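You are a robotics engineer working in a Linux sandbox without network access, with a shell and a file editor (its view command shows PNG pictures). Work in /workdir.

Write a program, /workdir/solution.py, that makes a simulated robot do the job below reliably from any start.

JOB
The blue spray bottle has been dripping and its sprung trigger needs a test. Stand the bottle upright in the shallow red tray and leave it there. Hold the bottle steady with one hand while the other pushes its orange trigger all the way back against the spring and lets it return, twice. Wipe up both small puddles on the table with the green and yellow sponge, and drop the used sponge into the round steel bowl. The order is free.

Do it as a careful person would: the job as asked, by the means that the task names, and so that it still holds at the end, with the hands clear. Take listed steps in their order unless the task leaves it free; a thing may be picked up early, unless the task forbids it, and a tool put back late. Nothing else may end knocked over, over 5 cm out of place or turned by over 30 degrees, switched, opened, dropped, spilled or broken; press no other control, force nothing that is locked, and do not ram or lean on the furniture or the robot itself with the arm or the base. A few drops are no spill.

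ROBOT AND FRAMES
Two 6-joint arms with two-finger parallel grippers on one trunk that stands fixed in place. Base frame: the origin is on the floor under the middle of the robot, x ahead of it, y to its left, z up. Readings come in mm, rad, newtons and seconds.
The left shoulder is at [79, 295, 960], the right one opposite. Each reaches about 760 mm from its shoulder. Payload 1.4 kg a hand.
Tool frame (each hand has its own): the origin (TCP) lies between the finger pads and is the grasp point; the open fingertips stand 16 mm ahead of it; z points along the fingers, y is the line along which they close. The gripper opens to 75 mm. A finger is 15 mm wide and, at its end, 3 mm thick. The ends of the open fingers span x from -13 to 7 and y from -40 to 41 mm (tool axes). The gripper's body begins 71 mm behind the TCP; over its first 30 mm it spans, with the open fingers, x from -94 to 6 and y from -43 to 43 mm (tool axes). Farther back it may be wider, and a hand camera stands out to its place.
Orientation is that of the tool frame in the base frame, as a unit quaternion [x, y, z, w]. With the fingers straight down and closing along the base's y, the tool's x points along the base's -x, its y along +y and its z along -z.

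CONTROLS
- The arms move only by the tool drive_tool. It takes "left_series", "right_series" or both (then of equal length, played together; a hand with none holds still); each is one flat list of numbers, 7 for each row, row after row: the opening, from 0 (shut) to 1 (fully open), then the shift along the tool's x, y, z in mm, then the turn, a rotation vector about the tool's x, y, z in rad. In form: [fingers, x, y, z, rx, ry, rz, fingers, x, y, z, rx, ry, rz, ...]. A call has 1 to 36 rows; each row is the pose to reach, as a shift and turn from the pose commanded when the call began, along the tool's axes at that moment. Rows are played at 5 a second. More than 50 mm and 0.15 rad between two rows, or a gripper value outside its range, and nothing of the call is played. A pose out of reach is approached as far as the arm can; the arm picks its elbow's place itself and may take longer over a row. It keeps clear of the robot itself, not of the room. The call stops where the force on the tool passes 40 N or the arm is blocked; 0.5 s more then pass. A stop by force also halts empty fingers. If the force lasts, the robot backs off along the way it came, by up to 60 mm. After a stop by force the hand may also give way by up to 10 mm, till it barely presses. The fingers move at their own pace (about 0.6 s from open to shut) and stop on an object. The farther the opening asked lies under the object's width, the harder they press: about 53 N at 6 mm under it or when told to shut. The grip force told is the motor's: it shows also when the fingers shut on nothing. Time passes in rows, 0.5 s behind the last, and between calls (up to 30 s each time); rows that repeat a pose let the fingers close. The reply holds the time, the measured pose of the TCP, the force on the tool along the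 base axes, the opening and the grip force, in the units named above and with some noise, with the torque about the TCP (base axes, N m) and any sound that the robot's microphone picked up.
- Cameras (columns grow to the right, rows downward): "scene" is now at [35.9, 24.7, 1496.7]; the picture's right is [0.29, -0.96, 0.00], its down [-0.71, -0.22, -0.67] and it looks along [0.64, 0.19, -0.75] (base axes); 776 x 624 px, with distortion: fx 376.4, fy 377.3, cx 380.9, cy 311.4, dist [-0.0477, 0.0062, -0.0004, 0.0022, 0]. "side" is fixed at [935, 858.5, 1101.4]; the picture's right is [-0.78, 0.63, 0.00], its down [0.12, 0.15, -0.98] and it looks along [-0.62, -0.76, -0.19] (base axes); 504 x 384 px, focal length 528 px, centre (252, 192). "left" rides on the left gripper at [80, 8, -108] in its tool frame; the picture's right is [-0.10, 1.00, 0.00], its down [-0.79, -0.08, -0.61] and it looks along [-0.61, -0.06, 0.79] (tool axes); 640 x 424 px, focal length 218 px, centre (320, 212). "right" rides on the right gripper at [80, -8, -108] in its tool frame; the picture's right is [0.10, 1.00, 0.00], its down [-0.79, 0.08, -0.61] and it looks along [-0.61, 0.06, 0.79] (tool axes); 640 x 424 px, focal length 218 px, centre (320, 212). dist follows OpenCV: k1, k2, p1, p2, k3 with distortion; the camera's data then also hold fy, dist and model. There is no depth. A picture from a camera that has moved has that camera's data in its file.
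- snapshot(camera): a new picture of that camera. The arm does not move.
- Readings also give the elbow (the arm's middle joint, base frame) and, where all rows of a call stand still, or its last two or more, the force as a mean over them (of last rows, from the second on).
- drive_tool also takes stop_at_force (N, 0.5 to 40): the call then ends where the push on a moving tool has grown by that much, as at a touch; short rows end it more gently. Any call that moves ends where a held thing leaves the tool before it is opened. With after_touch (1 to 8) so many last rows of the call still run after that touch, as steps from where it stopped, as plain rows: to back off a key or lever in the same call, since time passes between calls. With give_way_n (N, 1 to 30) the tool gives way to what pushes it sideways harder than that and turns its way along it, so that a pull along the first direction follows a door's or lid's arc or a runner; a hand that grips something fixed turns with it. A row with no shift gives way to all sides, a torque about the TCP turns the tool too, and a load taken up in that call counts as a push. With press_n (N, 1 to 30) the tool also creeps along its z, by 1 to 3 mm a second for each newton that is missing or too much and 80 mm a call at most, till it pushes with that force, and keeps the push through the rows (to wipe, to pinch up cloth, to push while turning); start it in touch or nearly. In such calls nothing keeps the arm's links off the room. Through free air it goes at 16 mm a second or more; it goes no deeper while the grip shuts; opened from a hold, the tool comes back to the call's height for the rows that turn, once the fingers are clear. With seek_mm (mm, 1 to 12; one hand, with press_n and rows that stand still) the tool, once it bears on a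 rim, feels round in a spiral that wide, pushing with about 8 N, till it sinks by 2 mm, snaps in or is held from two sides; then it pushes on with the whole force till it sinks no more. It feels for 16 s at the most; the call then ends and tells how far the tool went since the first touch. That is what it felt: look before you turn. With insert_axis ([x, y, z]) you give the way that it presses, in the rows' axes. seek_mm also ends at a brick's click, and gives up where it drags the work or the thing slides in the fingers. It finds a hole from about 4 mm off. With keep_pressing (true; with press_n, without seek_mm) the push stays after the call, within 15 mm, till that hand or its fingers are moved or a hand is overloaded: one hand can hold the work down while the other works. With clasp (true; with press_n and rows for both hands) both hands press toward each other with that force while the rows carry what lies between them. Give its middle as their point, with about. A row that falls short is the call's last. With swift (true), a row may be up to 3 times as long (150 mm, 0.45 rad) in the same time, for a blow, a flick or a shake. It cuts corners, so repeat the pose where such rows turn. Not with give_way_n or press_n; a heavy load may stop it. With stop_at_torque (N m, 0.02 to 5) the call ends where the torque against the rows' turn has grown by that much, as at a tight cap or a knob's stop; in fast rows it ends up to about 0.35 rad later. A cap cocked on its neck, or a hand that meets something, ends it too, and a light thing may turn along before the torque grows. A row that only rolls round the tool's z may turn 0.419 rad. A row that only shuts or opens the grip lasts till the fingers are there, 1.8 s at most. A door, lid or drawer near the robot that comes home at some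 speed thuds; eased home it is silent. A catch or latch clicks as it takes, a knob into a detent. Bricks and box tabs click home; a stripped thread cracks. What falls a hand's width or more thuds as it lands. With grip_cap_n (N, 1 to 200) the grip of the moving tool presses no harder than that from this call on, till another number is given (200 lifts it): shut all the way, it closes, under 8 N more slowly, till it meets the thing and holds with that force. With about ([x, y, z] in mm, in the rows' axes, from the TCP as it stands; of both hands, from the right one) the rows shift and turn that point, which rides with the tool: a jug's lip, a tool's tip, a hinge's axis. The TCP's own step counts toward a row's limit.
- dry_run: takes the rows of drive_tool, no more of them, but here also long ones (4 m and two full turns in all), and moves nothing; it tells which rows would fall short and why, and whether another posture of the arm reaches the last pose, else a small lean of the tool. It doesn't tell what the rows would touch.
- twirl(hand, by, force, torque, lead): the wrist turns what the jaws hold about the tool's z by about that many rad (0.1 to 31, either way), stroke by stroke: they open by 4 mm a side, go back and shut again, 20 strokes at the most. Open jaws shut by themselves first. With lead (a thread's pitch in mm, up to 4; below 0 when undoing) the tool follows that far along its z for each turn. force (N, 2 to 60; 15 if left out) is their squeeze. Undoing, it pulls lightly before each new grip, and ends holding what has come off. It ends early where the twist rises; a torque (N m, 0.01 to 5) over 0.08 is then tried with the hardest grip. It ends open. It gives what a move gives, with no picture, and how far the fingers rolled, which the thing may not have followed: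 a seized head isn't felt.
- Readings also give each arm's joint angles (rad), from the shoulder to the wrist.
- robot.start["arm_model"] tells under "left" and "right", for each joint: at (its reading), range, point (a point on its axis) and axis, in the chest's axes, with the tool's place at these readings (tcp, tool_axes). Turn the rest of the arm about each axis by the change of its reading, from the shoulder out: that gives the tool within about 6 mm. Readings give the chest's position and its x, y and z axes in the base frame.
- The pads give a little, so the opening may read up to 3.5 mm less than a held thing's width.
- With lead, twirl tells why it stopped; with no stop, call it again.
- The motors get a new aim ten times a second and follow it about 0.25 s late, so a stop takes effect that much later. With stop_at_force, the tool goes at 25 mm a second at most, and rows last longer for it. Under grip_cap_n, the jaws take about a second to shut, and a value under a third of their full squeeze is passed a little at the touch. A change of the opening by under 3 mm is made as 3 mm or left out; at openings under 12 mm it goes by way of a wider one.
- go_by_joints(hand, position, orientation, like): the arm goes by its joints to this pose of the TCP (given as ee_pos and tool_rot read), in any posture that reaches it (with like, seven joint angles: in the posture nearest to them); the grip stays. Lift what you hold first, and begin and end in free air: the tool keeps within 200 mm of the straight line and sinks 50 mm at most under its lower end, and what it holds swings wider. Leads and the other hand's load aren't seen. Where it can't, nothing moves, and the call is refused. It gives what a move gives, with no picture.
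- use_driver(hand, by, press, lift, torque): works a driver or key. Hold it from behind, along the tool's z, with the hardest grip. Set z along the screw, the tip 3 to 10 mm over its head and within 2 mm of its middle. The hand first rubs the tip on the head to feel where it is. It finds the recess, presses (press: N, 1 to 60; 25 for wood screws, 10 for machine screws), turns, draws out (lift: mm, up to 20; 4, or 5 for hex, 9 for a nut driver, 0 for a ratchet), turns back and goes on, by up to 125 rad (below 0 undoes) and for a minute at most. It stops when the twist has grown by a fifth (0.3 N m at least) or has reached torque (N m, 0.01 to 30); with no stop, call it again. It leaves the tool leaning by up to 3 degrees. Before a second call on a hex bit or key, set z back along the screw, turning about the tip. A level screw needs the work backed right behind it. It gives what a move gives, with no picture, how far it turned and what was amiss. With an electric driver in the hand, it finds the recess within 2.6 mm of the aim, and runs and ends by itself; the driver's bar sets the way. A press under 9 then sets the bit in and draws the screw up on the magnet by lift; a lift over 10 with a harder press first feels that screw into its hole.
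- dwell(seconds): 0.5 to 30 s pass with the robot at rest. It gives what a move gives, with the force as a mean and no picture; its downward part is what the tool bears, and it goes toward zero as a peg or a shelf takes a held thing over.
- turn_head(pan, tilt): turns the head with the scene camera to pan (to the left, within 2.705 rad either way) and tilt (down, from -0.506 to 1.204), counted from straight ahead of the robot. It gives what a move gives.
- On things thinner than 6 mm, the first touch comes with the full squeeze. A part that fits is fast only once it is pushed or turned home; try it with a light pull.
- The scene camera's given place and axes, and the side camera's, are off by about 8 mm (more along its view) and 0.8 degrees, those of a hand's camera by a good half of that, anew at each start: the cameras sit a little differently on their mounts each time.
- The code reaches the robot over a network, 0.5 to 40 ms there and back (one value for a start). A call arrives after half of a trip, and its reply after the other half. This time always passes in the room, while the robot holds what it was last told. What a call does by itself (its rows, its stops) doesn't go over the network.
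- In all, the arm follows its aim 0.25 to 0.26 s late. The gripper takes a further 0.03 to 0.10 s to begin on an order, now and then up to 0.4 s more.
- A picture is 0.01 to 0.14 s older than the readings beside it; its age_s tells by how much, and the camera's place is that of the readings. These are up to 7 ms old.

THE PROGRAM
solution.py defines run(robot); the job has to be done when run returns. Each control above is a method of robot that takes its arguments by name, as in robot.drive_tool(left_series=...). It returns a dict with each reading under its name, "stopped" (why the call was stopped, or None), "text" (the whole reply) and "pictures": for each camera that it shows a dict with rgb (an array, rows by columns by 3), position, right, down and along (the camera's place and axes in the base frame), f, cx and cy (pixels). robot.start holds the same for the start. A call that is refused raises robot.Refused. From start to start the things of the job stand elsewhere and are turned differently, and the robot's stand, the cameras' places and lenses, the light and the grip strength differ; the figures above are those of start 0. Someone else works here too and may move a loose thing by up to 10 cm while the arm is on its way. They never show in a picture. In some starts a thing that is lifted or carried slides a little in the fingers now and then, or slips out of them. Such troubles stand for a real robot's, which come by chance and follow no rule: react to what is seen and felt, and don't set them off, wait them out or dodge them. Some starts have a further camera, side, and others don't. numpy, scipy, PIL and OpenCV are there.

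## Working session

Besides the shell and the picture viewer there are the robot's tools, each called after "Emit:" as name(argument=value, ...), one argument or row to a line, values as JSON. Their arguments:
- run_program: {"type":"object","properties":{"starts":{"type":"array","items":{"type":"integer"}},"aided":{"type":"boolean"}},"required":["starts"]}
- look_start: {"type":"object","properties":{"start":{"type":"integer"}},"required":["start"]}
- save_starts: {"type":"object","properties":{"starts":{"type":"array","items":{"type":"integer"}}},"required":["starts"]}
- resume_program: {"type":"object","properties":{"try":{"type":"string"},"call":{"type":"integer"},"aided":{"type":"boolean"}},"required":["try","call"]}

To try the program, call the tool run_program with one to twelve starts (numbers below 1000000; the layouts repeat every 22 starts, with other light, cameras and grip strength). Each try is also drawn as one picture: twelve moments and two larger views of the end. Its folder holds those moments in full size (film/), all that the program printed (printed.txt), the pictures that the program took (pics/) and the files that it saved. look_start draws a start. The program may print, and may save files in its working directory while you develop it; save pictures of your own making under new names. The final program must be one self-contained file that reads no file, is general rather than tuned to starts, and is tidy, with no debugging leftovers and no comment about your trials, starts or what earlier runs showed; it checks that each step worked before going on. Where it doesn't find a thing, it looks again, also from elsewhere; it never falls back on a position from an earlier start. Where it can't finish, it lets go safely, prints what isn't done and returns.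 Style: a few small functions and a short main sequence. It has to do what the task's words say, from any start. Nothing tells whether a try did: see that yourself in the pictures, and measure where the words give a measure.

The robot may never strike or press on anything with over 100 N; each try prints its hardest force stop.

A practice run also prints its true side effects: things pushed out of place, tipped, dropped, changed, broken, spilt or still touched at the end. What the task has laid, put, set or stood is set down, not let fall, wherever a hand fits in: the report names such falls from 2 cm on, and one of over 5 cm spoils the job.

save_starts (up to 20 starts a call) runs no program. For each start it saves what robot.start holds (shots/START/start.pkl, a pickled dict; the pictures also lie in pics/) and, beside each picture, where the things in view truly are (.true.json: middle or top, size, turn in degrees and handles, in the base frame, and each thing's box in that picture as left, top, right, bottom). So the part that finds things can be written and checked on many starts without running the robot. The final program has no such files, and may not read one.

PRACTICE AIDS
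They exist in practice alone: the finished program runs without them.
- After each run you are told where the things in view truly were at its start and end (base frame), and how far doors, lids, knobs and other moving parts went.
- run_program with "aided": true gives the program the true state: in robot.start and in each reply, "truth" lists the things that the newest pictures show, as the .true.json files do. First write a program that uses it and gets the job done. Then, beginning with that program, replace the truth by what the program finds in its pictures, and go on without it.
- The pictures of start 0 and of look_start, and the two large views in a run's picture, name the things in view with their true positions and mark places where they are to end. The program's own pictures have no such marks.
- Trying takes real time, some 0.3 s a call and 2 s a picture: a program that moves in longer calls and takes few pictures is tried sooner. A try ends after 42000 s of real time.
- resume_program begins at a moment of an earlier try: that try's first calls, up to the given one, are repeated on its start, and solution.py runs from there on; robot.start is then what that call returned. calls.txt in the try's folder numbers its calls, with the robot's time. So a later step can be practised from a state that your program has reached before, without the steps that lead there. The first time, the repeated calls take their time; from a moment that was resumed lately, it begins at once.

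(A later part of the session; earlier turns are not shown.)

View /workdir/v/a.png

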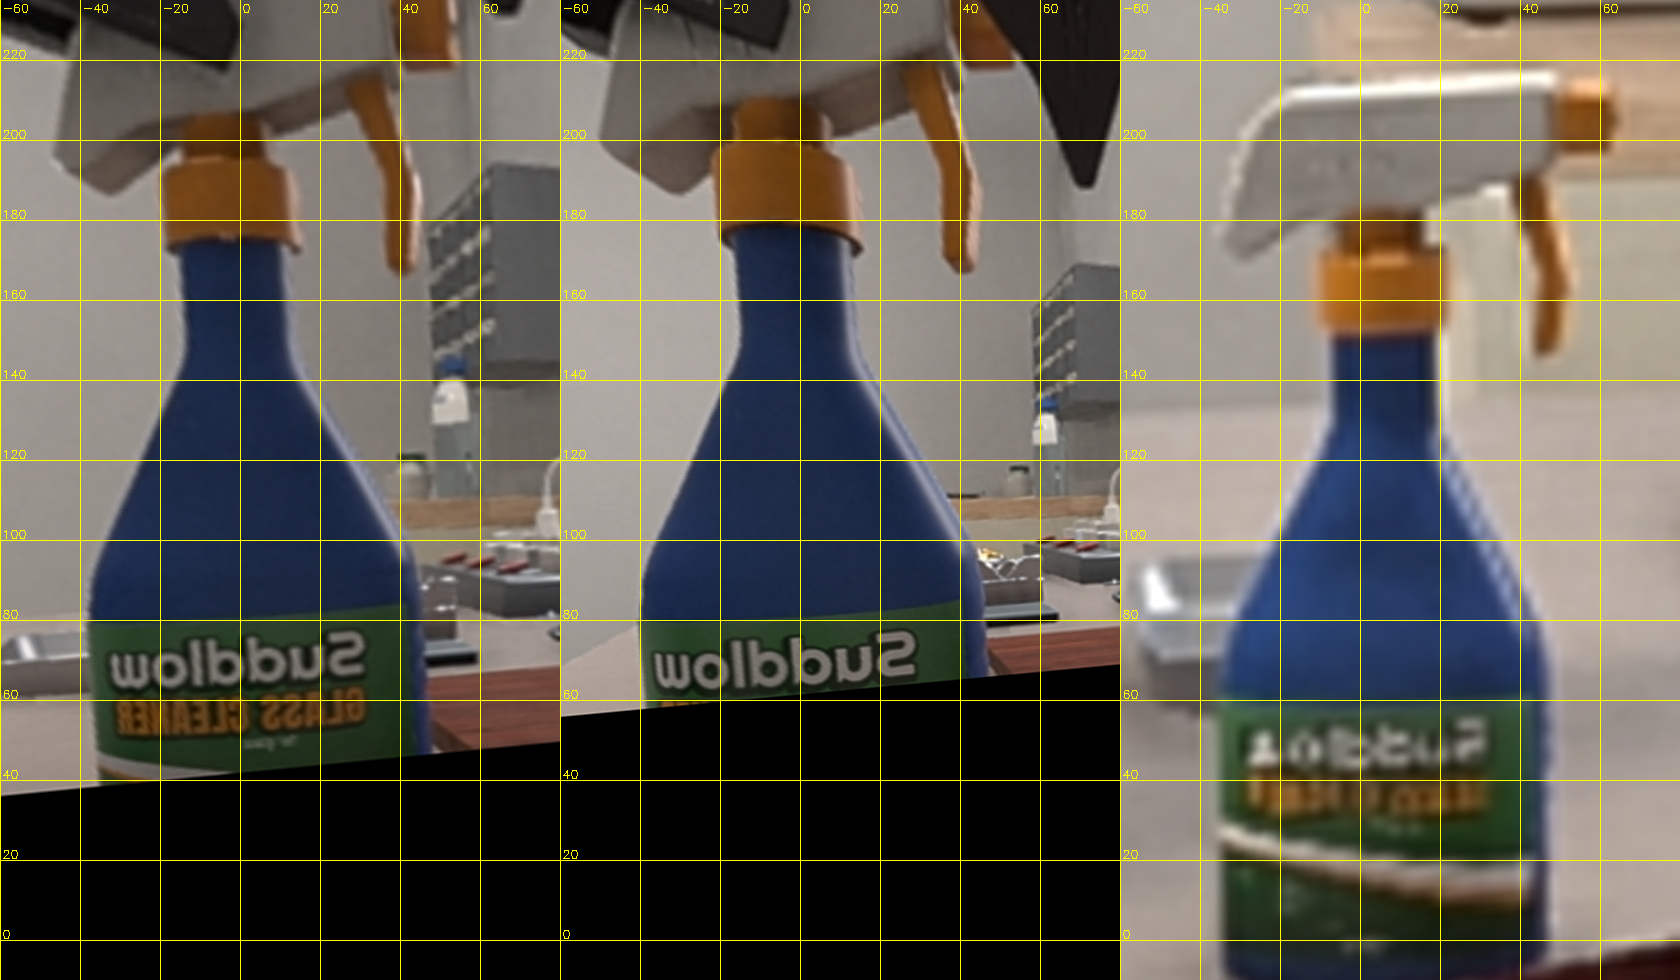

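```bash
cd /workdir; ls; cat base.py; cat truthlib.py; cat ov.py; cat sheet.py
```

```text
all_truth.txt
base.py
camerr.py
e1.py
e2.py
e3.py
e4.py
feas.py
kin.py
ov.py
pics
prof.py
runs
sheet.py
shots
solution.py
start0
truthlib.py
v
import numpy as np, cv2, pickle
from scipy.spatial.transform import Rotation
from scipy.optimize import least_squares
np.set_printoptions(precision=1, suppress=True, linewidth=200)
def rot(v): return cv2.Rodrigues(np.asarray(v,float))[0]
def rotvec(R): return Rotation.from_matrix(R).as_rotvec()
UP=np.array([0,0,1.])
def flat(a): return np.array([np.cos(a),np.sin(a),0])
def tool(heading,lean,roll=0):
    return rot(UP*heading)@rot([0,np.pi-lean,0])@rot([0,0,roll])
LOG=[]
class Arm:
    def __init__(s,robot,hand,state):
        s.robot,s.hand,s.state=robot,hand,state
        st=robot.start
        m=st['arm_model'][hand]; k=[0,1,3,4,5,6]; s.k=k
        s.at=np.array(m['at'])[k]; s.rng=np.array(m['range'])[k]
        s.pt=np.array(m['point'])[k]+st['chest position']; s.ax=np.array(m['axis'])[k]
        s.ax/=np.linalg.norm(s.ax,axis=1)[:,None]
        s.p0=np.array(m['tcp'])+st['chest position']; s.R0=Rotation.from_matrix(np.array(m['tool_axes']).T).as_matrix()
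        s.open=1.0
    def get(s,k): return np.array(s.state[s.hand+'_'+k])
    @property
    def p(s): return s.get('ee_pos')
    @property
    def R(s): return Rotation.from_quat(s.get('tool_rot')).as_matrix()
    @property
    def q(s): return s.get('joint angles')[s.k]
    def fk(s,q,full=False):
        R=np.eye(3);t=np.zeros(3);P=[];A=[]
        for i in range(6):
            P.append(R@s.pt[i]+t);A.append(R@s.ax[i])
            r=rot(s.ax[i]*(q[i]-s.at[i])); t=t+R@(s.pt[i]-r@s.pt[i]); R=R@r
        p=R@s.p0+t;Rt=R@s.R0
        return (p,Rt,np.array(P),np.array(A)) if full else (p,Rt)
    def ik(s,p,R,q0=None,margin=0.03,it=60):
        q=(s.at if q0 is None else q0).copy()
        lo,hi=s.rng[:,0]+margin,s.rng[:,1]-margin
        for _ in range(it):
            pc,Rc,P,A=s.fk(q,True)
            e=np.r_[p-pc,200*rotvec(R@Rc.T)]
            if np.linalg.norm(e)<0.3: break
            J=np.vstack([np.cross(A,pc-P).T,200*A.T])
            d=np.linalg.solve(J.T@J+100*np.eye(6),J.T@e)
            d*=min(1,0.4/np.abs(d).max())
            q=np.clip(q+d,lo,hi)
        return q,np.linalg.norm(e)
    def play(s,poses,p0,R0,**kw):
        for i in range(0,len(poses),36):
            ch=poses[i:i+36]
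            rows=[np.r_[s.open,R0.T@(p-p0),rotvec(R0.T@R)] for p,R in ch]
            r=s.robot.drive_tool(**{s.hand+'_series':[float(x) for x in np.ravel(rows)]},**kw)
            s.state.update(r); p0,R0=ch[-1]
            if r['stopped']: print('STOP',r['stopped']); return r
        return r
    def line(s,p,R=None,step=30,**kw):
        p0,R0=s.p,s.R; R=R0 if R is None else R; p=np.array(p,float)
        w=rotvec(R@R0.T); n=int(max(np.linalg.norm(p-p0)/step,np.linalg.norm(w)/0.12))+1
        return s.play([(p0+(p-p0)*t,rot(w*t)@R0) for t in np.arange(1,n+1)/n],p0,R0,**kw)
    def swing(s,p,R):
        q0=s.q; q1,e=s.ik(np.array(p,float),R)
        if e>1: print('IK fail',p,e)
        n=4
        while True:
            P=[s.fk(q0+(q1-q0)*t) for t in np.arange(n+1)/n]
            if all(np.linalg.norm(a[0]-b[0])<40 and np.linalg.norm(rotvec(a[1].T@b[1]))<0.14 for a,b in zip(P,P[1:])): break
            n+=1
        return s.play(P[1:],*P[0])
    def settle(s,p,R,n=2):
        for _ in range(n):
            e=np.array(p)-s.p; w=np.degrees(rotvec(R@s.R.T))
            print('   err',e,w,'F',s.get('ft_force'))
            if np.linalg.norm(e)<1.5 and np.linalg.norm(w)<1: break
            s.line(p,R)
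    def grip(s,v,**kw):
        s.open=v; return s.play([(s.p,s.R)],s.p,s.R,**kw)
def snap(robot,state,cam,tag=''):
    r=robot.snapshot(camera=cam); state.update(r)
    LOG.append(dict(tag=tag,cam=cam,r=r)); return r['pictures'][cam]
def save(): pickle.dump(LOG,open('log.pkl','wb'))
def nudge(goals,gain=1.0,**kw):
    d={a:(a.R.T@(np.array(p)-a.p)*gain,rotvec(a.R.T@R)*gain) for a,(p,R) in goals.items()}
    n=int(max(max(np.linalg.norm(s)/25,np.linalg.norm(w)/0.1) for s,w in d.values()))+1
    ser={a.hand+'_series':[float(x) for k in range(1,n+1) for x in np.r_[a.open,s*k/n,w*k/n]] for a,(s,w) in d.items()}
    a=next(iter(goals)); r=a.robot.drive_tool(**ser,**kw); a.state.update(r)
    if r['stopped']: print('STOP',r['stopped'])
    return r
def tr(st,n):
    return next((t for t in st.get('truth',[]) if n in t['name']),None)
def show(st,tag):
    b=tr(st,'spray bottle'); g=tr(st,'trigger')
    print(tag,'| b',b and (b['centre'],b['yaw'],b['tilt'],b['foot_top_z'][0]),'tg',g and g['now'],'L',st['left_ee_pos'],st['left_ft_force'],'R',st['right_ee_pos'],st['right_ft_force'],st['right_gripper_width'])
import pickle, json, numpy as np
def load(i):
    s=pickle.load(open(f'/workdir/shots/{i}/start.pkl','rb'))
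    T={}
    for c in s['pictures']:
        for t in json.load(open(f'/workdir/shots/{i}/pics/000_{c}.true.json'))['things']: T[t['name']]=t
    return s,T
from base import *
import itertools
def proj(c,P,dx=np.zeros(6)):
    R=rot(dx[3:])@np.c_[c['right'],c['down'],c['along']]
    X=(np.asarray(P,float)-c['position']-dx[:3])@R
    K=np.array([[c['f'],0,c['cx']],[0,c.get('fy',c['f']),c['cy']],[0,0,1]])
    u=cv2.projectPoints(X,np.zeros(3),np.zeros(3),K,np.array(c.get('dist',np.zeros(5)),float))[0][:,0]
    u[X[:,2]<20]=np.nan
    return u
def overlay(c,truth,k=1):
    im=cv2.resize(c['rgb'][:,:,::-1],None,fx=k,fy=k,interpolation=cv2.INTER_CUBIC).copy()
    for t in truth:
        if 'corners' in t: P=np.array(t['corners']); P[:,2]=t['top_z']
        elif 'size' in t and t['tilt']<10:
            if 'bowl' in t['name'] or 'disc' in t['name']: a=np.linspace(0,6.28,24); P=np.c_[np.cos(a),np.sin(a),a*0+1]*.5
            else: P=np.array([[-1,-1,1],[1,-1,1],[1,1,1],[-1,1,1]])*.5
            P=P*t['size']@rot(UP*np.radians(t['yaw'])).T+t['centre']
        else: continue
        u=proj(c,P)
        if np.isfinite(u).all(): cv2.polylines(im,[np.int32(u*k)],True,(0,255,255),1)
    return im
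if __name__=='__main__':
    L=pickle.load(open('runs/003_start3/log.pkl','rb'))
    tr={(t['name'],tuple(t['centre'])):t for l in L for t in l['r']['truth']}.values()
    im=[overlay(l['r']['pictures'][l['cam']],tr) for l in L]
    cv2.imwrite('v/b.png',np.vstack([np.hstack(im[1:4]),np.hstack(im[4:7])]))
import pickle,cv2,numpy as np,sys
def sheet(ims,cols,out,w=640,h=424):
    o=[]
    for im,tag in ims:
        k=min(w/im.shape[1],h/im.shape[0]); im=cv2.resize(im,None,fx=k,fy=k,interpolation=cv2.INTER_AREA if k<1 else cv2.INTER_CUBIC)
        c=np.zeros((h,w,3),np.uint8); c[:im.shape[0],:im.shape[1]]=im[:h,:w]; cv2.putText(c,tag,(5,18),0,0.6,(0,255,255),2); o.append(c)
    while len(o)%cols: o.append(o[0]*0)
    cv2.imwrite(out,np.vstack([np.hstack(o[i:i+cols]) for i in range(0,len(o),cols)]))
if __name__=='__main__':
    L=pickle.load(open(sys.argv[1]+'/log.pkl','rb'))
    idx=[int(x) for x in sys.argv[2:]] or range(len(L))
    print([(i,l['cam'],l['tag']) for i,l in enumerate(L)])
    sheet([(L[i]['r']['pictures'][L[i]['cam']]['rgb'][:,:,::-1],f"{i} {L[i]['cam']} {L[i]['tag']}") for i in idx],3,'/workdir/v/b.png')
```

```bash
cd /workdir; cat e4.py; cat kin.py; cat feas.py; cat prof.py; ls runs; ls runs/008_start24
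```

```text
def run(robot):
    st=dict(robot.start); L=Arm(robot,'left',st); A=Arm(robot,'right',st)
    L.swing([200,420,1015],tool(0.6,0))
    A.swing([200,-420,1015],tool(-0.6,0))
    robot.turn_head(pan=0,tilt=1.0)
    snap(robot,st,'scene','park')
    b=tr(st,'spray bottle')
    yaw=np.radians(b['yaw']+180); ty=np.radians(90)
    ax=np.r_[b['centre'][:2],760]-9.5*flat(yaw)
    be=np.radians(65)
    R=tool(yaw,be); g=ax+205*UP
    A.swing(g-R[:,2]*80,R); A.settle(g-R[:,2]*80,R); snap(robot,st,'right','pre')
    A.line(g,R,step=10); A.settle(g,R); show(st,'at')
    A.grip(0); show(st,'shut'); snap(robot,st,'right','shut')
    A.line(g+45*UP,R,step=10); A.settle(g+45*UP,R,3); show(st,'lift')
    R=tool(ty,be); ax=np.r_[440,30,760]; g=ax+205*UP
    A.line(g+45*UP,R,step=20); A.settle(g+35*UP,R); show(st,'over')
    A.line(g,R,step=10)
    for k in range(3):
        nudge({A:(g-8*UP,R)}); show(st,'down')
    A.grip(1); A.settle(g,R,3); show(st,'open'); snap(robot,st,'right','regrasp'); A.grip(0)
    g=A.p; R=A.R
    snap(robot,st,'scene','down'); show(st,'down')
    u=flat(ty); v=np.cross(UP,u)
    h=np.array(tr(st,'trigger')['handles'][0])
    RL=tool(ty+np.pi,np.radians(90),-np.pi/2); p=h+u*(16+12)-7*UP
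    print('cam side',RL[:,0])
    L.open=0
    L.swing(p+u*90+UP*60,RL); L.line(p+u*80,RL); L.settle(p+u*80,RL); snap(robot,st,'left','far')
    L.line(p+u*30,RL); L.settle(p+u*30,RL); snap(robot,st,'left','near')
    L.line(p,RL,step=10); L.settle(p,RL); snap(robot,st,'left','front');show(st,'front');snap(robot,st,'scene','front')
    for rep in range(2):
      for k in range(40):
        nudge({L:(p+u*((L.p-p)@u-7),RL),A:(g,R)}); show(st,'push %d'%k)
        if st['stopped'] or np.dot(st['left_ft_force'],u)>33: break
      snap(robot,st,'left','push');snap(robot,st,'scene','push');snap(robot,st,'right','push')
      for k in range(25):
        nudge({L:(p+u*min(0,(L.p-p)@u+15),RL),A:(g,R)}); show(st,'back %d'%k)
        if (L.p-p)@u>-4: break
    L.line(p+u*80,RL)
    A.grip(1); show(st,'open')
    A.line(A.p-R[:,2]*80,step=10); show(st,'away')
    save(); print('\n'*3000)
import numpy as np
from scipy.spatial.transform import Rotation as Rot
from scipy.optimize import least_squares
def rodr(a,t):
    K=np.array([[0,-a[2],a[1]],[a[2],0,-a[0]],[-a[1],a[0],0]])
    return np.eye(3)+np.sin(t)*K+(1-np.cos(t))*K@K
class Arm:
    def __init__(s,start,hand):
        m=start['arm_model'][hand]; k=[0,1,3,4,5,6]
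        s.at=np.array(m['at'])[k]; s.rng=np.array(m['range'])[k]
        s.pt=np.array(m['point'])[k]+start['chest position']; s.ax=np.array(m['axis'])[k]
        s.ax/=np.linalg.norm(s.ax,axis=1)[:,None]
        s.p0=np.array(m['tcp'])+start['chest position']; s.R0=Rot.from_matrix(np.array(m['tool_axes']).T).as_matrix()
    def fk(s,q,full=False):
        R=np.eye(3);t=np.zeros(3);P=[];A=[]
        for i in range(6):
            P.append(R@s.pt[i]+t);A.append(R@s.ax[i])
            r=rodr(s.ax[i],q[i]-s.at[i]); t=t+R@(s.pt[i]-r@s.pt[i]); R=R@r
        p=R@s.p0+t;Rt=R@s.R0
        return (p,Rt,np.array(P),np.array(A)) if full else (p,Rt)
    def ik(s,p,R,q0=None,margin=0.0,it=40):
        q=(s.at if q0 is None else q0).copy()
        lo,hi=s.rng[:,0]+margin,s.rng[:,1]-margin
        for _ in range(it):
            pc,Rc,P,A=s.fk(q,True)
            e=np.r_[p-pc,200*Rot.from_matrix(R@Rc.T).as_rotvec()]
            if np.linalg.norm(e)<0.3: break
            J=np.vstack([np.cross(A,pc-P).T,200*A.T])
            d=np.linalg.solve(J.T@J+100*np.eye(6),J.T@e)
            d*=min(1,0.4/np.abs(d).max())
            q=np.clip(q+d,lo,hi)
        return q,np.linalg.norm(e)
from kin import *
from truthlib import *
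s,T=load(0); a=Arm(s,'right')
def frame(z,y):
    z=np.array(z,float);y=np.array(y,float); return np.c_[np.cross(y,z),y,z]
def grasp(xy,yaw,beta,sgn,z):
    u=np.array([np.cos(yaw),np.sin(yaw),0]);v=np.array([-u[1],u[0],0])
    zt=np.cos(beta)*np.array([0,0,-1.])+np.sin(beta)*u
    return np.r_[xy,z],frame(zt,sgn*v)
def ok(p,R):
    for q6 in (0,1.5,-1.5):
        q0=np.array([np.arctan2(p[1]+300,p[0]-60),.5,1.6,1.0,1.57,q6])
        q,e=a.ik(p,R,q0,0.04,25)
        if e<1: return True
    return False
for i in range(22):
    s,T=load(i); b=T['spray bottle'];t=T['red scrap tray']
    yaw=np.radians(b['yaw']+180); ty=np.radians(t['yaw'])
    out=[];pk=[]
    for beta in range(-60,61,15):
      for sgn in (1,-1):
        be=np.radians(beta)
        if not all(ok(*grasp(b['centre'][:2],yaw,be,sgn,z)) for z in (968,1003)): continue
        pk.append((beta,sgn))
        for fl in (0,np.pi):
            if all(ok(*grasp(t['centre'][:2],ty+fl,be,sgn,z)) for z in (970,1003)): out.append((beta,sgn,round((np.degrees(ty+fl)+180)%360-180)))
    print(i,b['centre'][:2],round(np.degrees(yaw)),t['centre'][:2],'pick',pk,'both',out)
from ov import *
from truthlib import *
def rect(c,ax,yaw,k=4):
    u=np.arange(-60,80,1/k); z=np.arange(235,-10,-1/k); U,Z=np.meshgrid(u,z)
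    P=ax+U[...,None]*flat(yaw)+Z[...,None]*UP
    px=proj(c,P.reshape(-1,3)).reshape(*U.shape,2).astype(np.float32)
    im=cv2.remap(c['rgb'][:,:,::-1].copy(),px[...,0],px[...,1],cv2.INTER_CUBIC)
    for a in range(-60,80,20): cv2.line(im,((a+60)*k,0),((a+60)*k,2000),(0,255,255),1); cv2.putText(im,str(a),((a+60)*k+2,12),0,0.4,(0,255,255))
    for a in range(0,235,20): cv2.line(im,(0,(235-a)*k),(2000,(235-a)*k),(0,255,255),1); cv2.putText(im,str(a),(2,(235-a)*k-2),0,0.4,(0,255,255))
    return im
L=pickle.load(open('runs/005_start2/log.pkl','rb'))
ims=[]
for i in (4,5):
    r=L[i]['r']; b=[t for t in r['truth'] if t['name']=='spray bottle'][0]; yaw=np.radians(b['yaw']+180)
    ims.append(rect(r['pictures']['left'],np.r_[b['centre'][:2],765]-9.5*flat(yaw),yaw))
for i in (1,):
    s,T=load(i); b=T['spray bottle']; yaw=np.radians(b['yaw']+180)
    ims.append(rect(s['pictures']['side'],np.r_[b['centre'][:2],760]-9.5*flat(yaw),yaw))
cv2.imwrite('v/a.png',np.hstack(ims))
003_start3
004_start2
005_start2
006_start1
006_start23
006_start24
006_start46
006_start68
006_start90
007_start90
008_start24
calls.txt
film
film.png
log.pkl
pics
printed.txt
solution.py
```

View /workdir/start0/pics/000_scene.png

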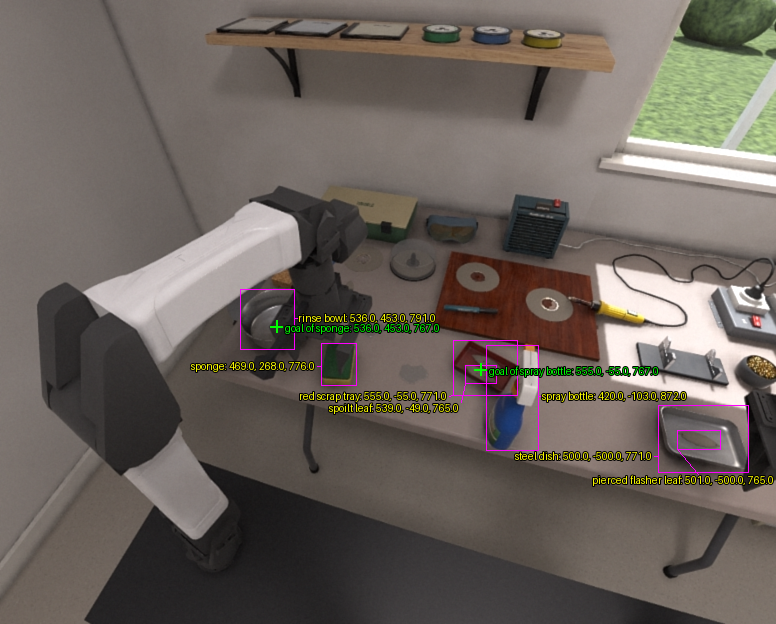

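```bash
cd /workdir; python3 sheet.py runs/008_start24; cat shots/0/pics/000_scene.true.json | head -c 3000
```

```text
[(0, 'scene', 'park'), (1, 'right', 'pre'), (2, 'right', 'shut'), (3, 'right', 'regrasp'), (4, 'scene', 'down'), (5, 'left', 'far'), (6, 'left', 'near'), (7, 'left', 'front'), (8, 'scene', 'front'), (9, 'left', 'push'), (10, 'scene', 'push'), (11, 'right', 'push'), (12, 'left', 'push'), (13, 'scene', 'push'), (14, 'right', 'push')]
{"time_s": 0.0, "things": [{"name": "spray bottle", "centre": [420.0, -103.0, 872.0], "size": [99.0, 52.0, 225.0], "yaw": -177.0, "tilt": 0, "foot_top_z": [760.0, 985.0], "box": [486, 345, 538, 450]}, {"name": "red scrap tray", "centre": [555.0, -55.0, 771.0], "size": [125.0, 85.0, 22.0], "yaw": -110.0, "tilt": 0, "foot_top_z": [760.0, 782.0], "box": [453, 340, 517, 395]}, {"name": "glass cleaner bottle trigger", "centre": [451.0, -101.0, 940.0], "handles": [[458.0, -101.0, 935.0]], "moves": "turns", "axis": [-0.05, 1.0, 0.0], "pivot": [447.0, -102.0, 963.0], "now": -0.0, "shut_open": [0.0, 20.0]}, {"name": "sponge", "centre": [469.0, 268.0, 776.0], "corners": [[519.0, 248.0, 777.0], [506.0, 307.0, 763.0], [419.0, 288.0, 763.0], [432.0, 229.0, 763.0]], "top_z": 792.0, "box": [321, 343, 356, 385]}, {"name": "rinse bowl", "centre": [536.0, 453.0, 791.0], "size": [170.0, 166.0, 63.0], "yaw": 124.0, "tilt": 0, "foot_top_z": [760.0, 823.0], "box": [240, 289, 294, 349]}, {"name": "steel dish", "centre": [500.0, -500.0, 771.0], "size": [150.0, 105.0, 22.0], "yaw": -90.0, "tilt": 0, "foot_top_z": [760.0, 782.0], "box": [658, 405, 748, 472]}, {"name": "pierced flasher leaf", "centre": [501.0, -500.0, 765.0], "size": [78.0, 30.0, 1.0], "yaw": -88.0, "tilt": 0, "foot_top_z": [764.0, 765.0], "box": [677, 430, 720, 449]}, {"name": "spoilt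 leaf", "centre": [539.0, -49.0, 765.0], "size": [78.0, 30.0, 1.0], "yaw": -102.0, "tilt": 0, "foot_top_z": [764.0, 765.0], "box": [465, 365, 496, 383]}]}
```

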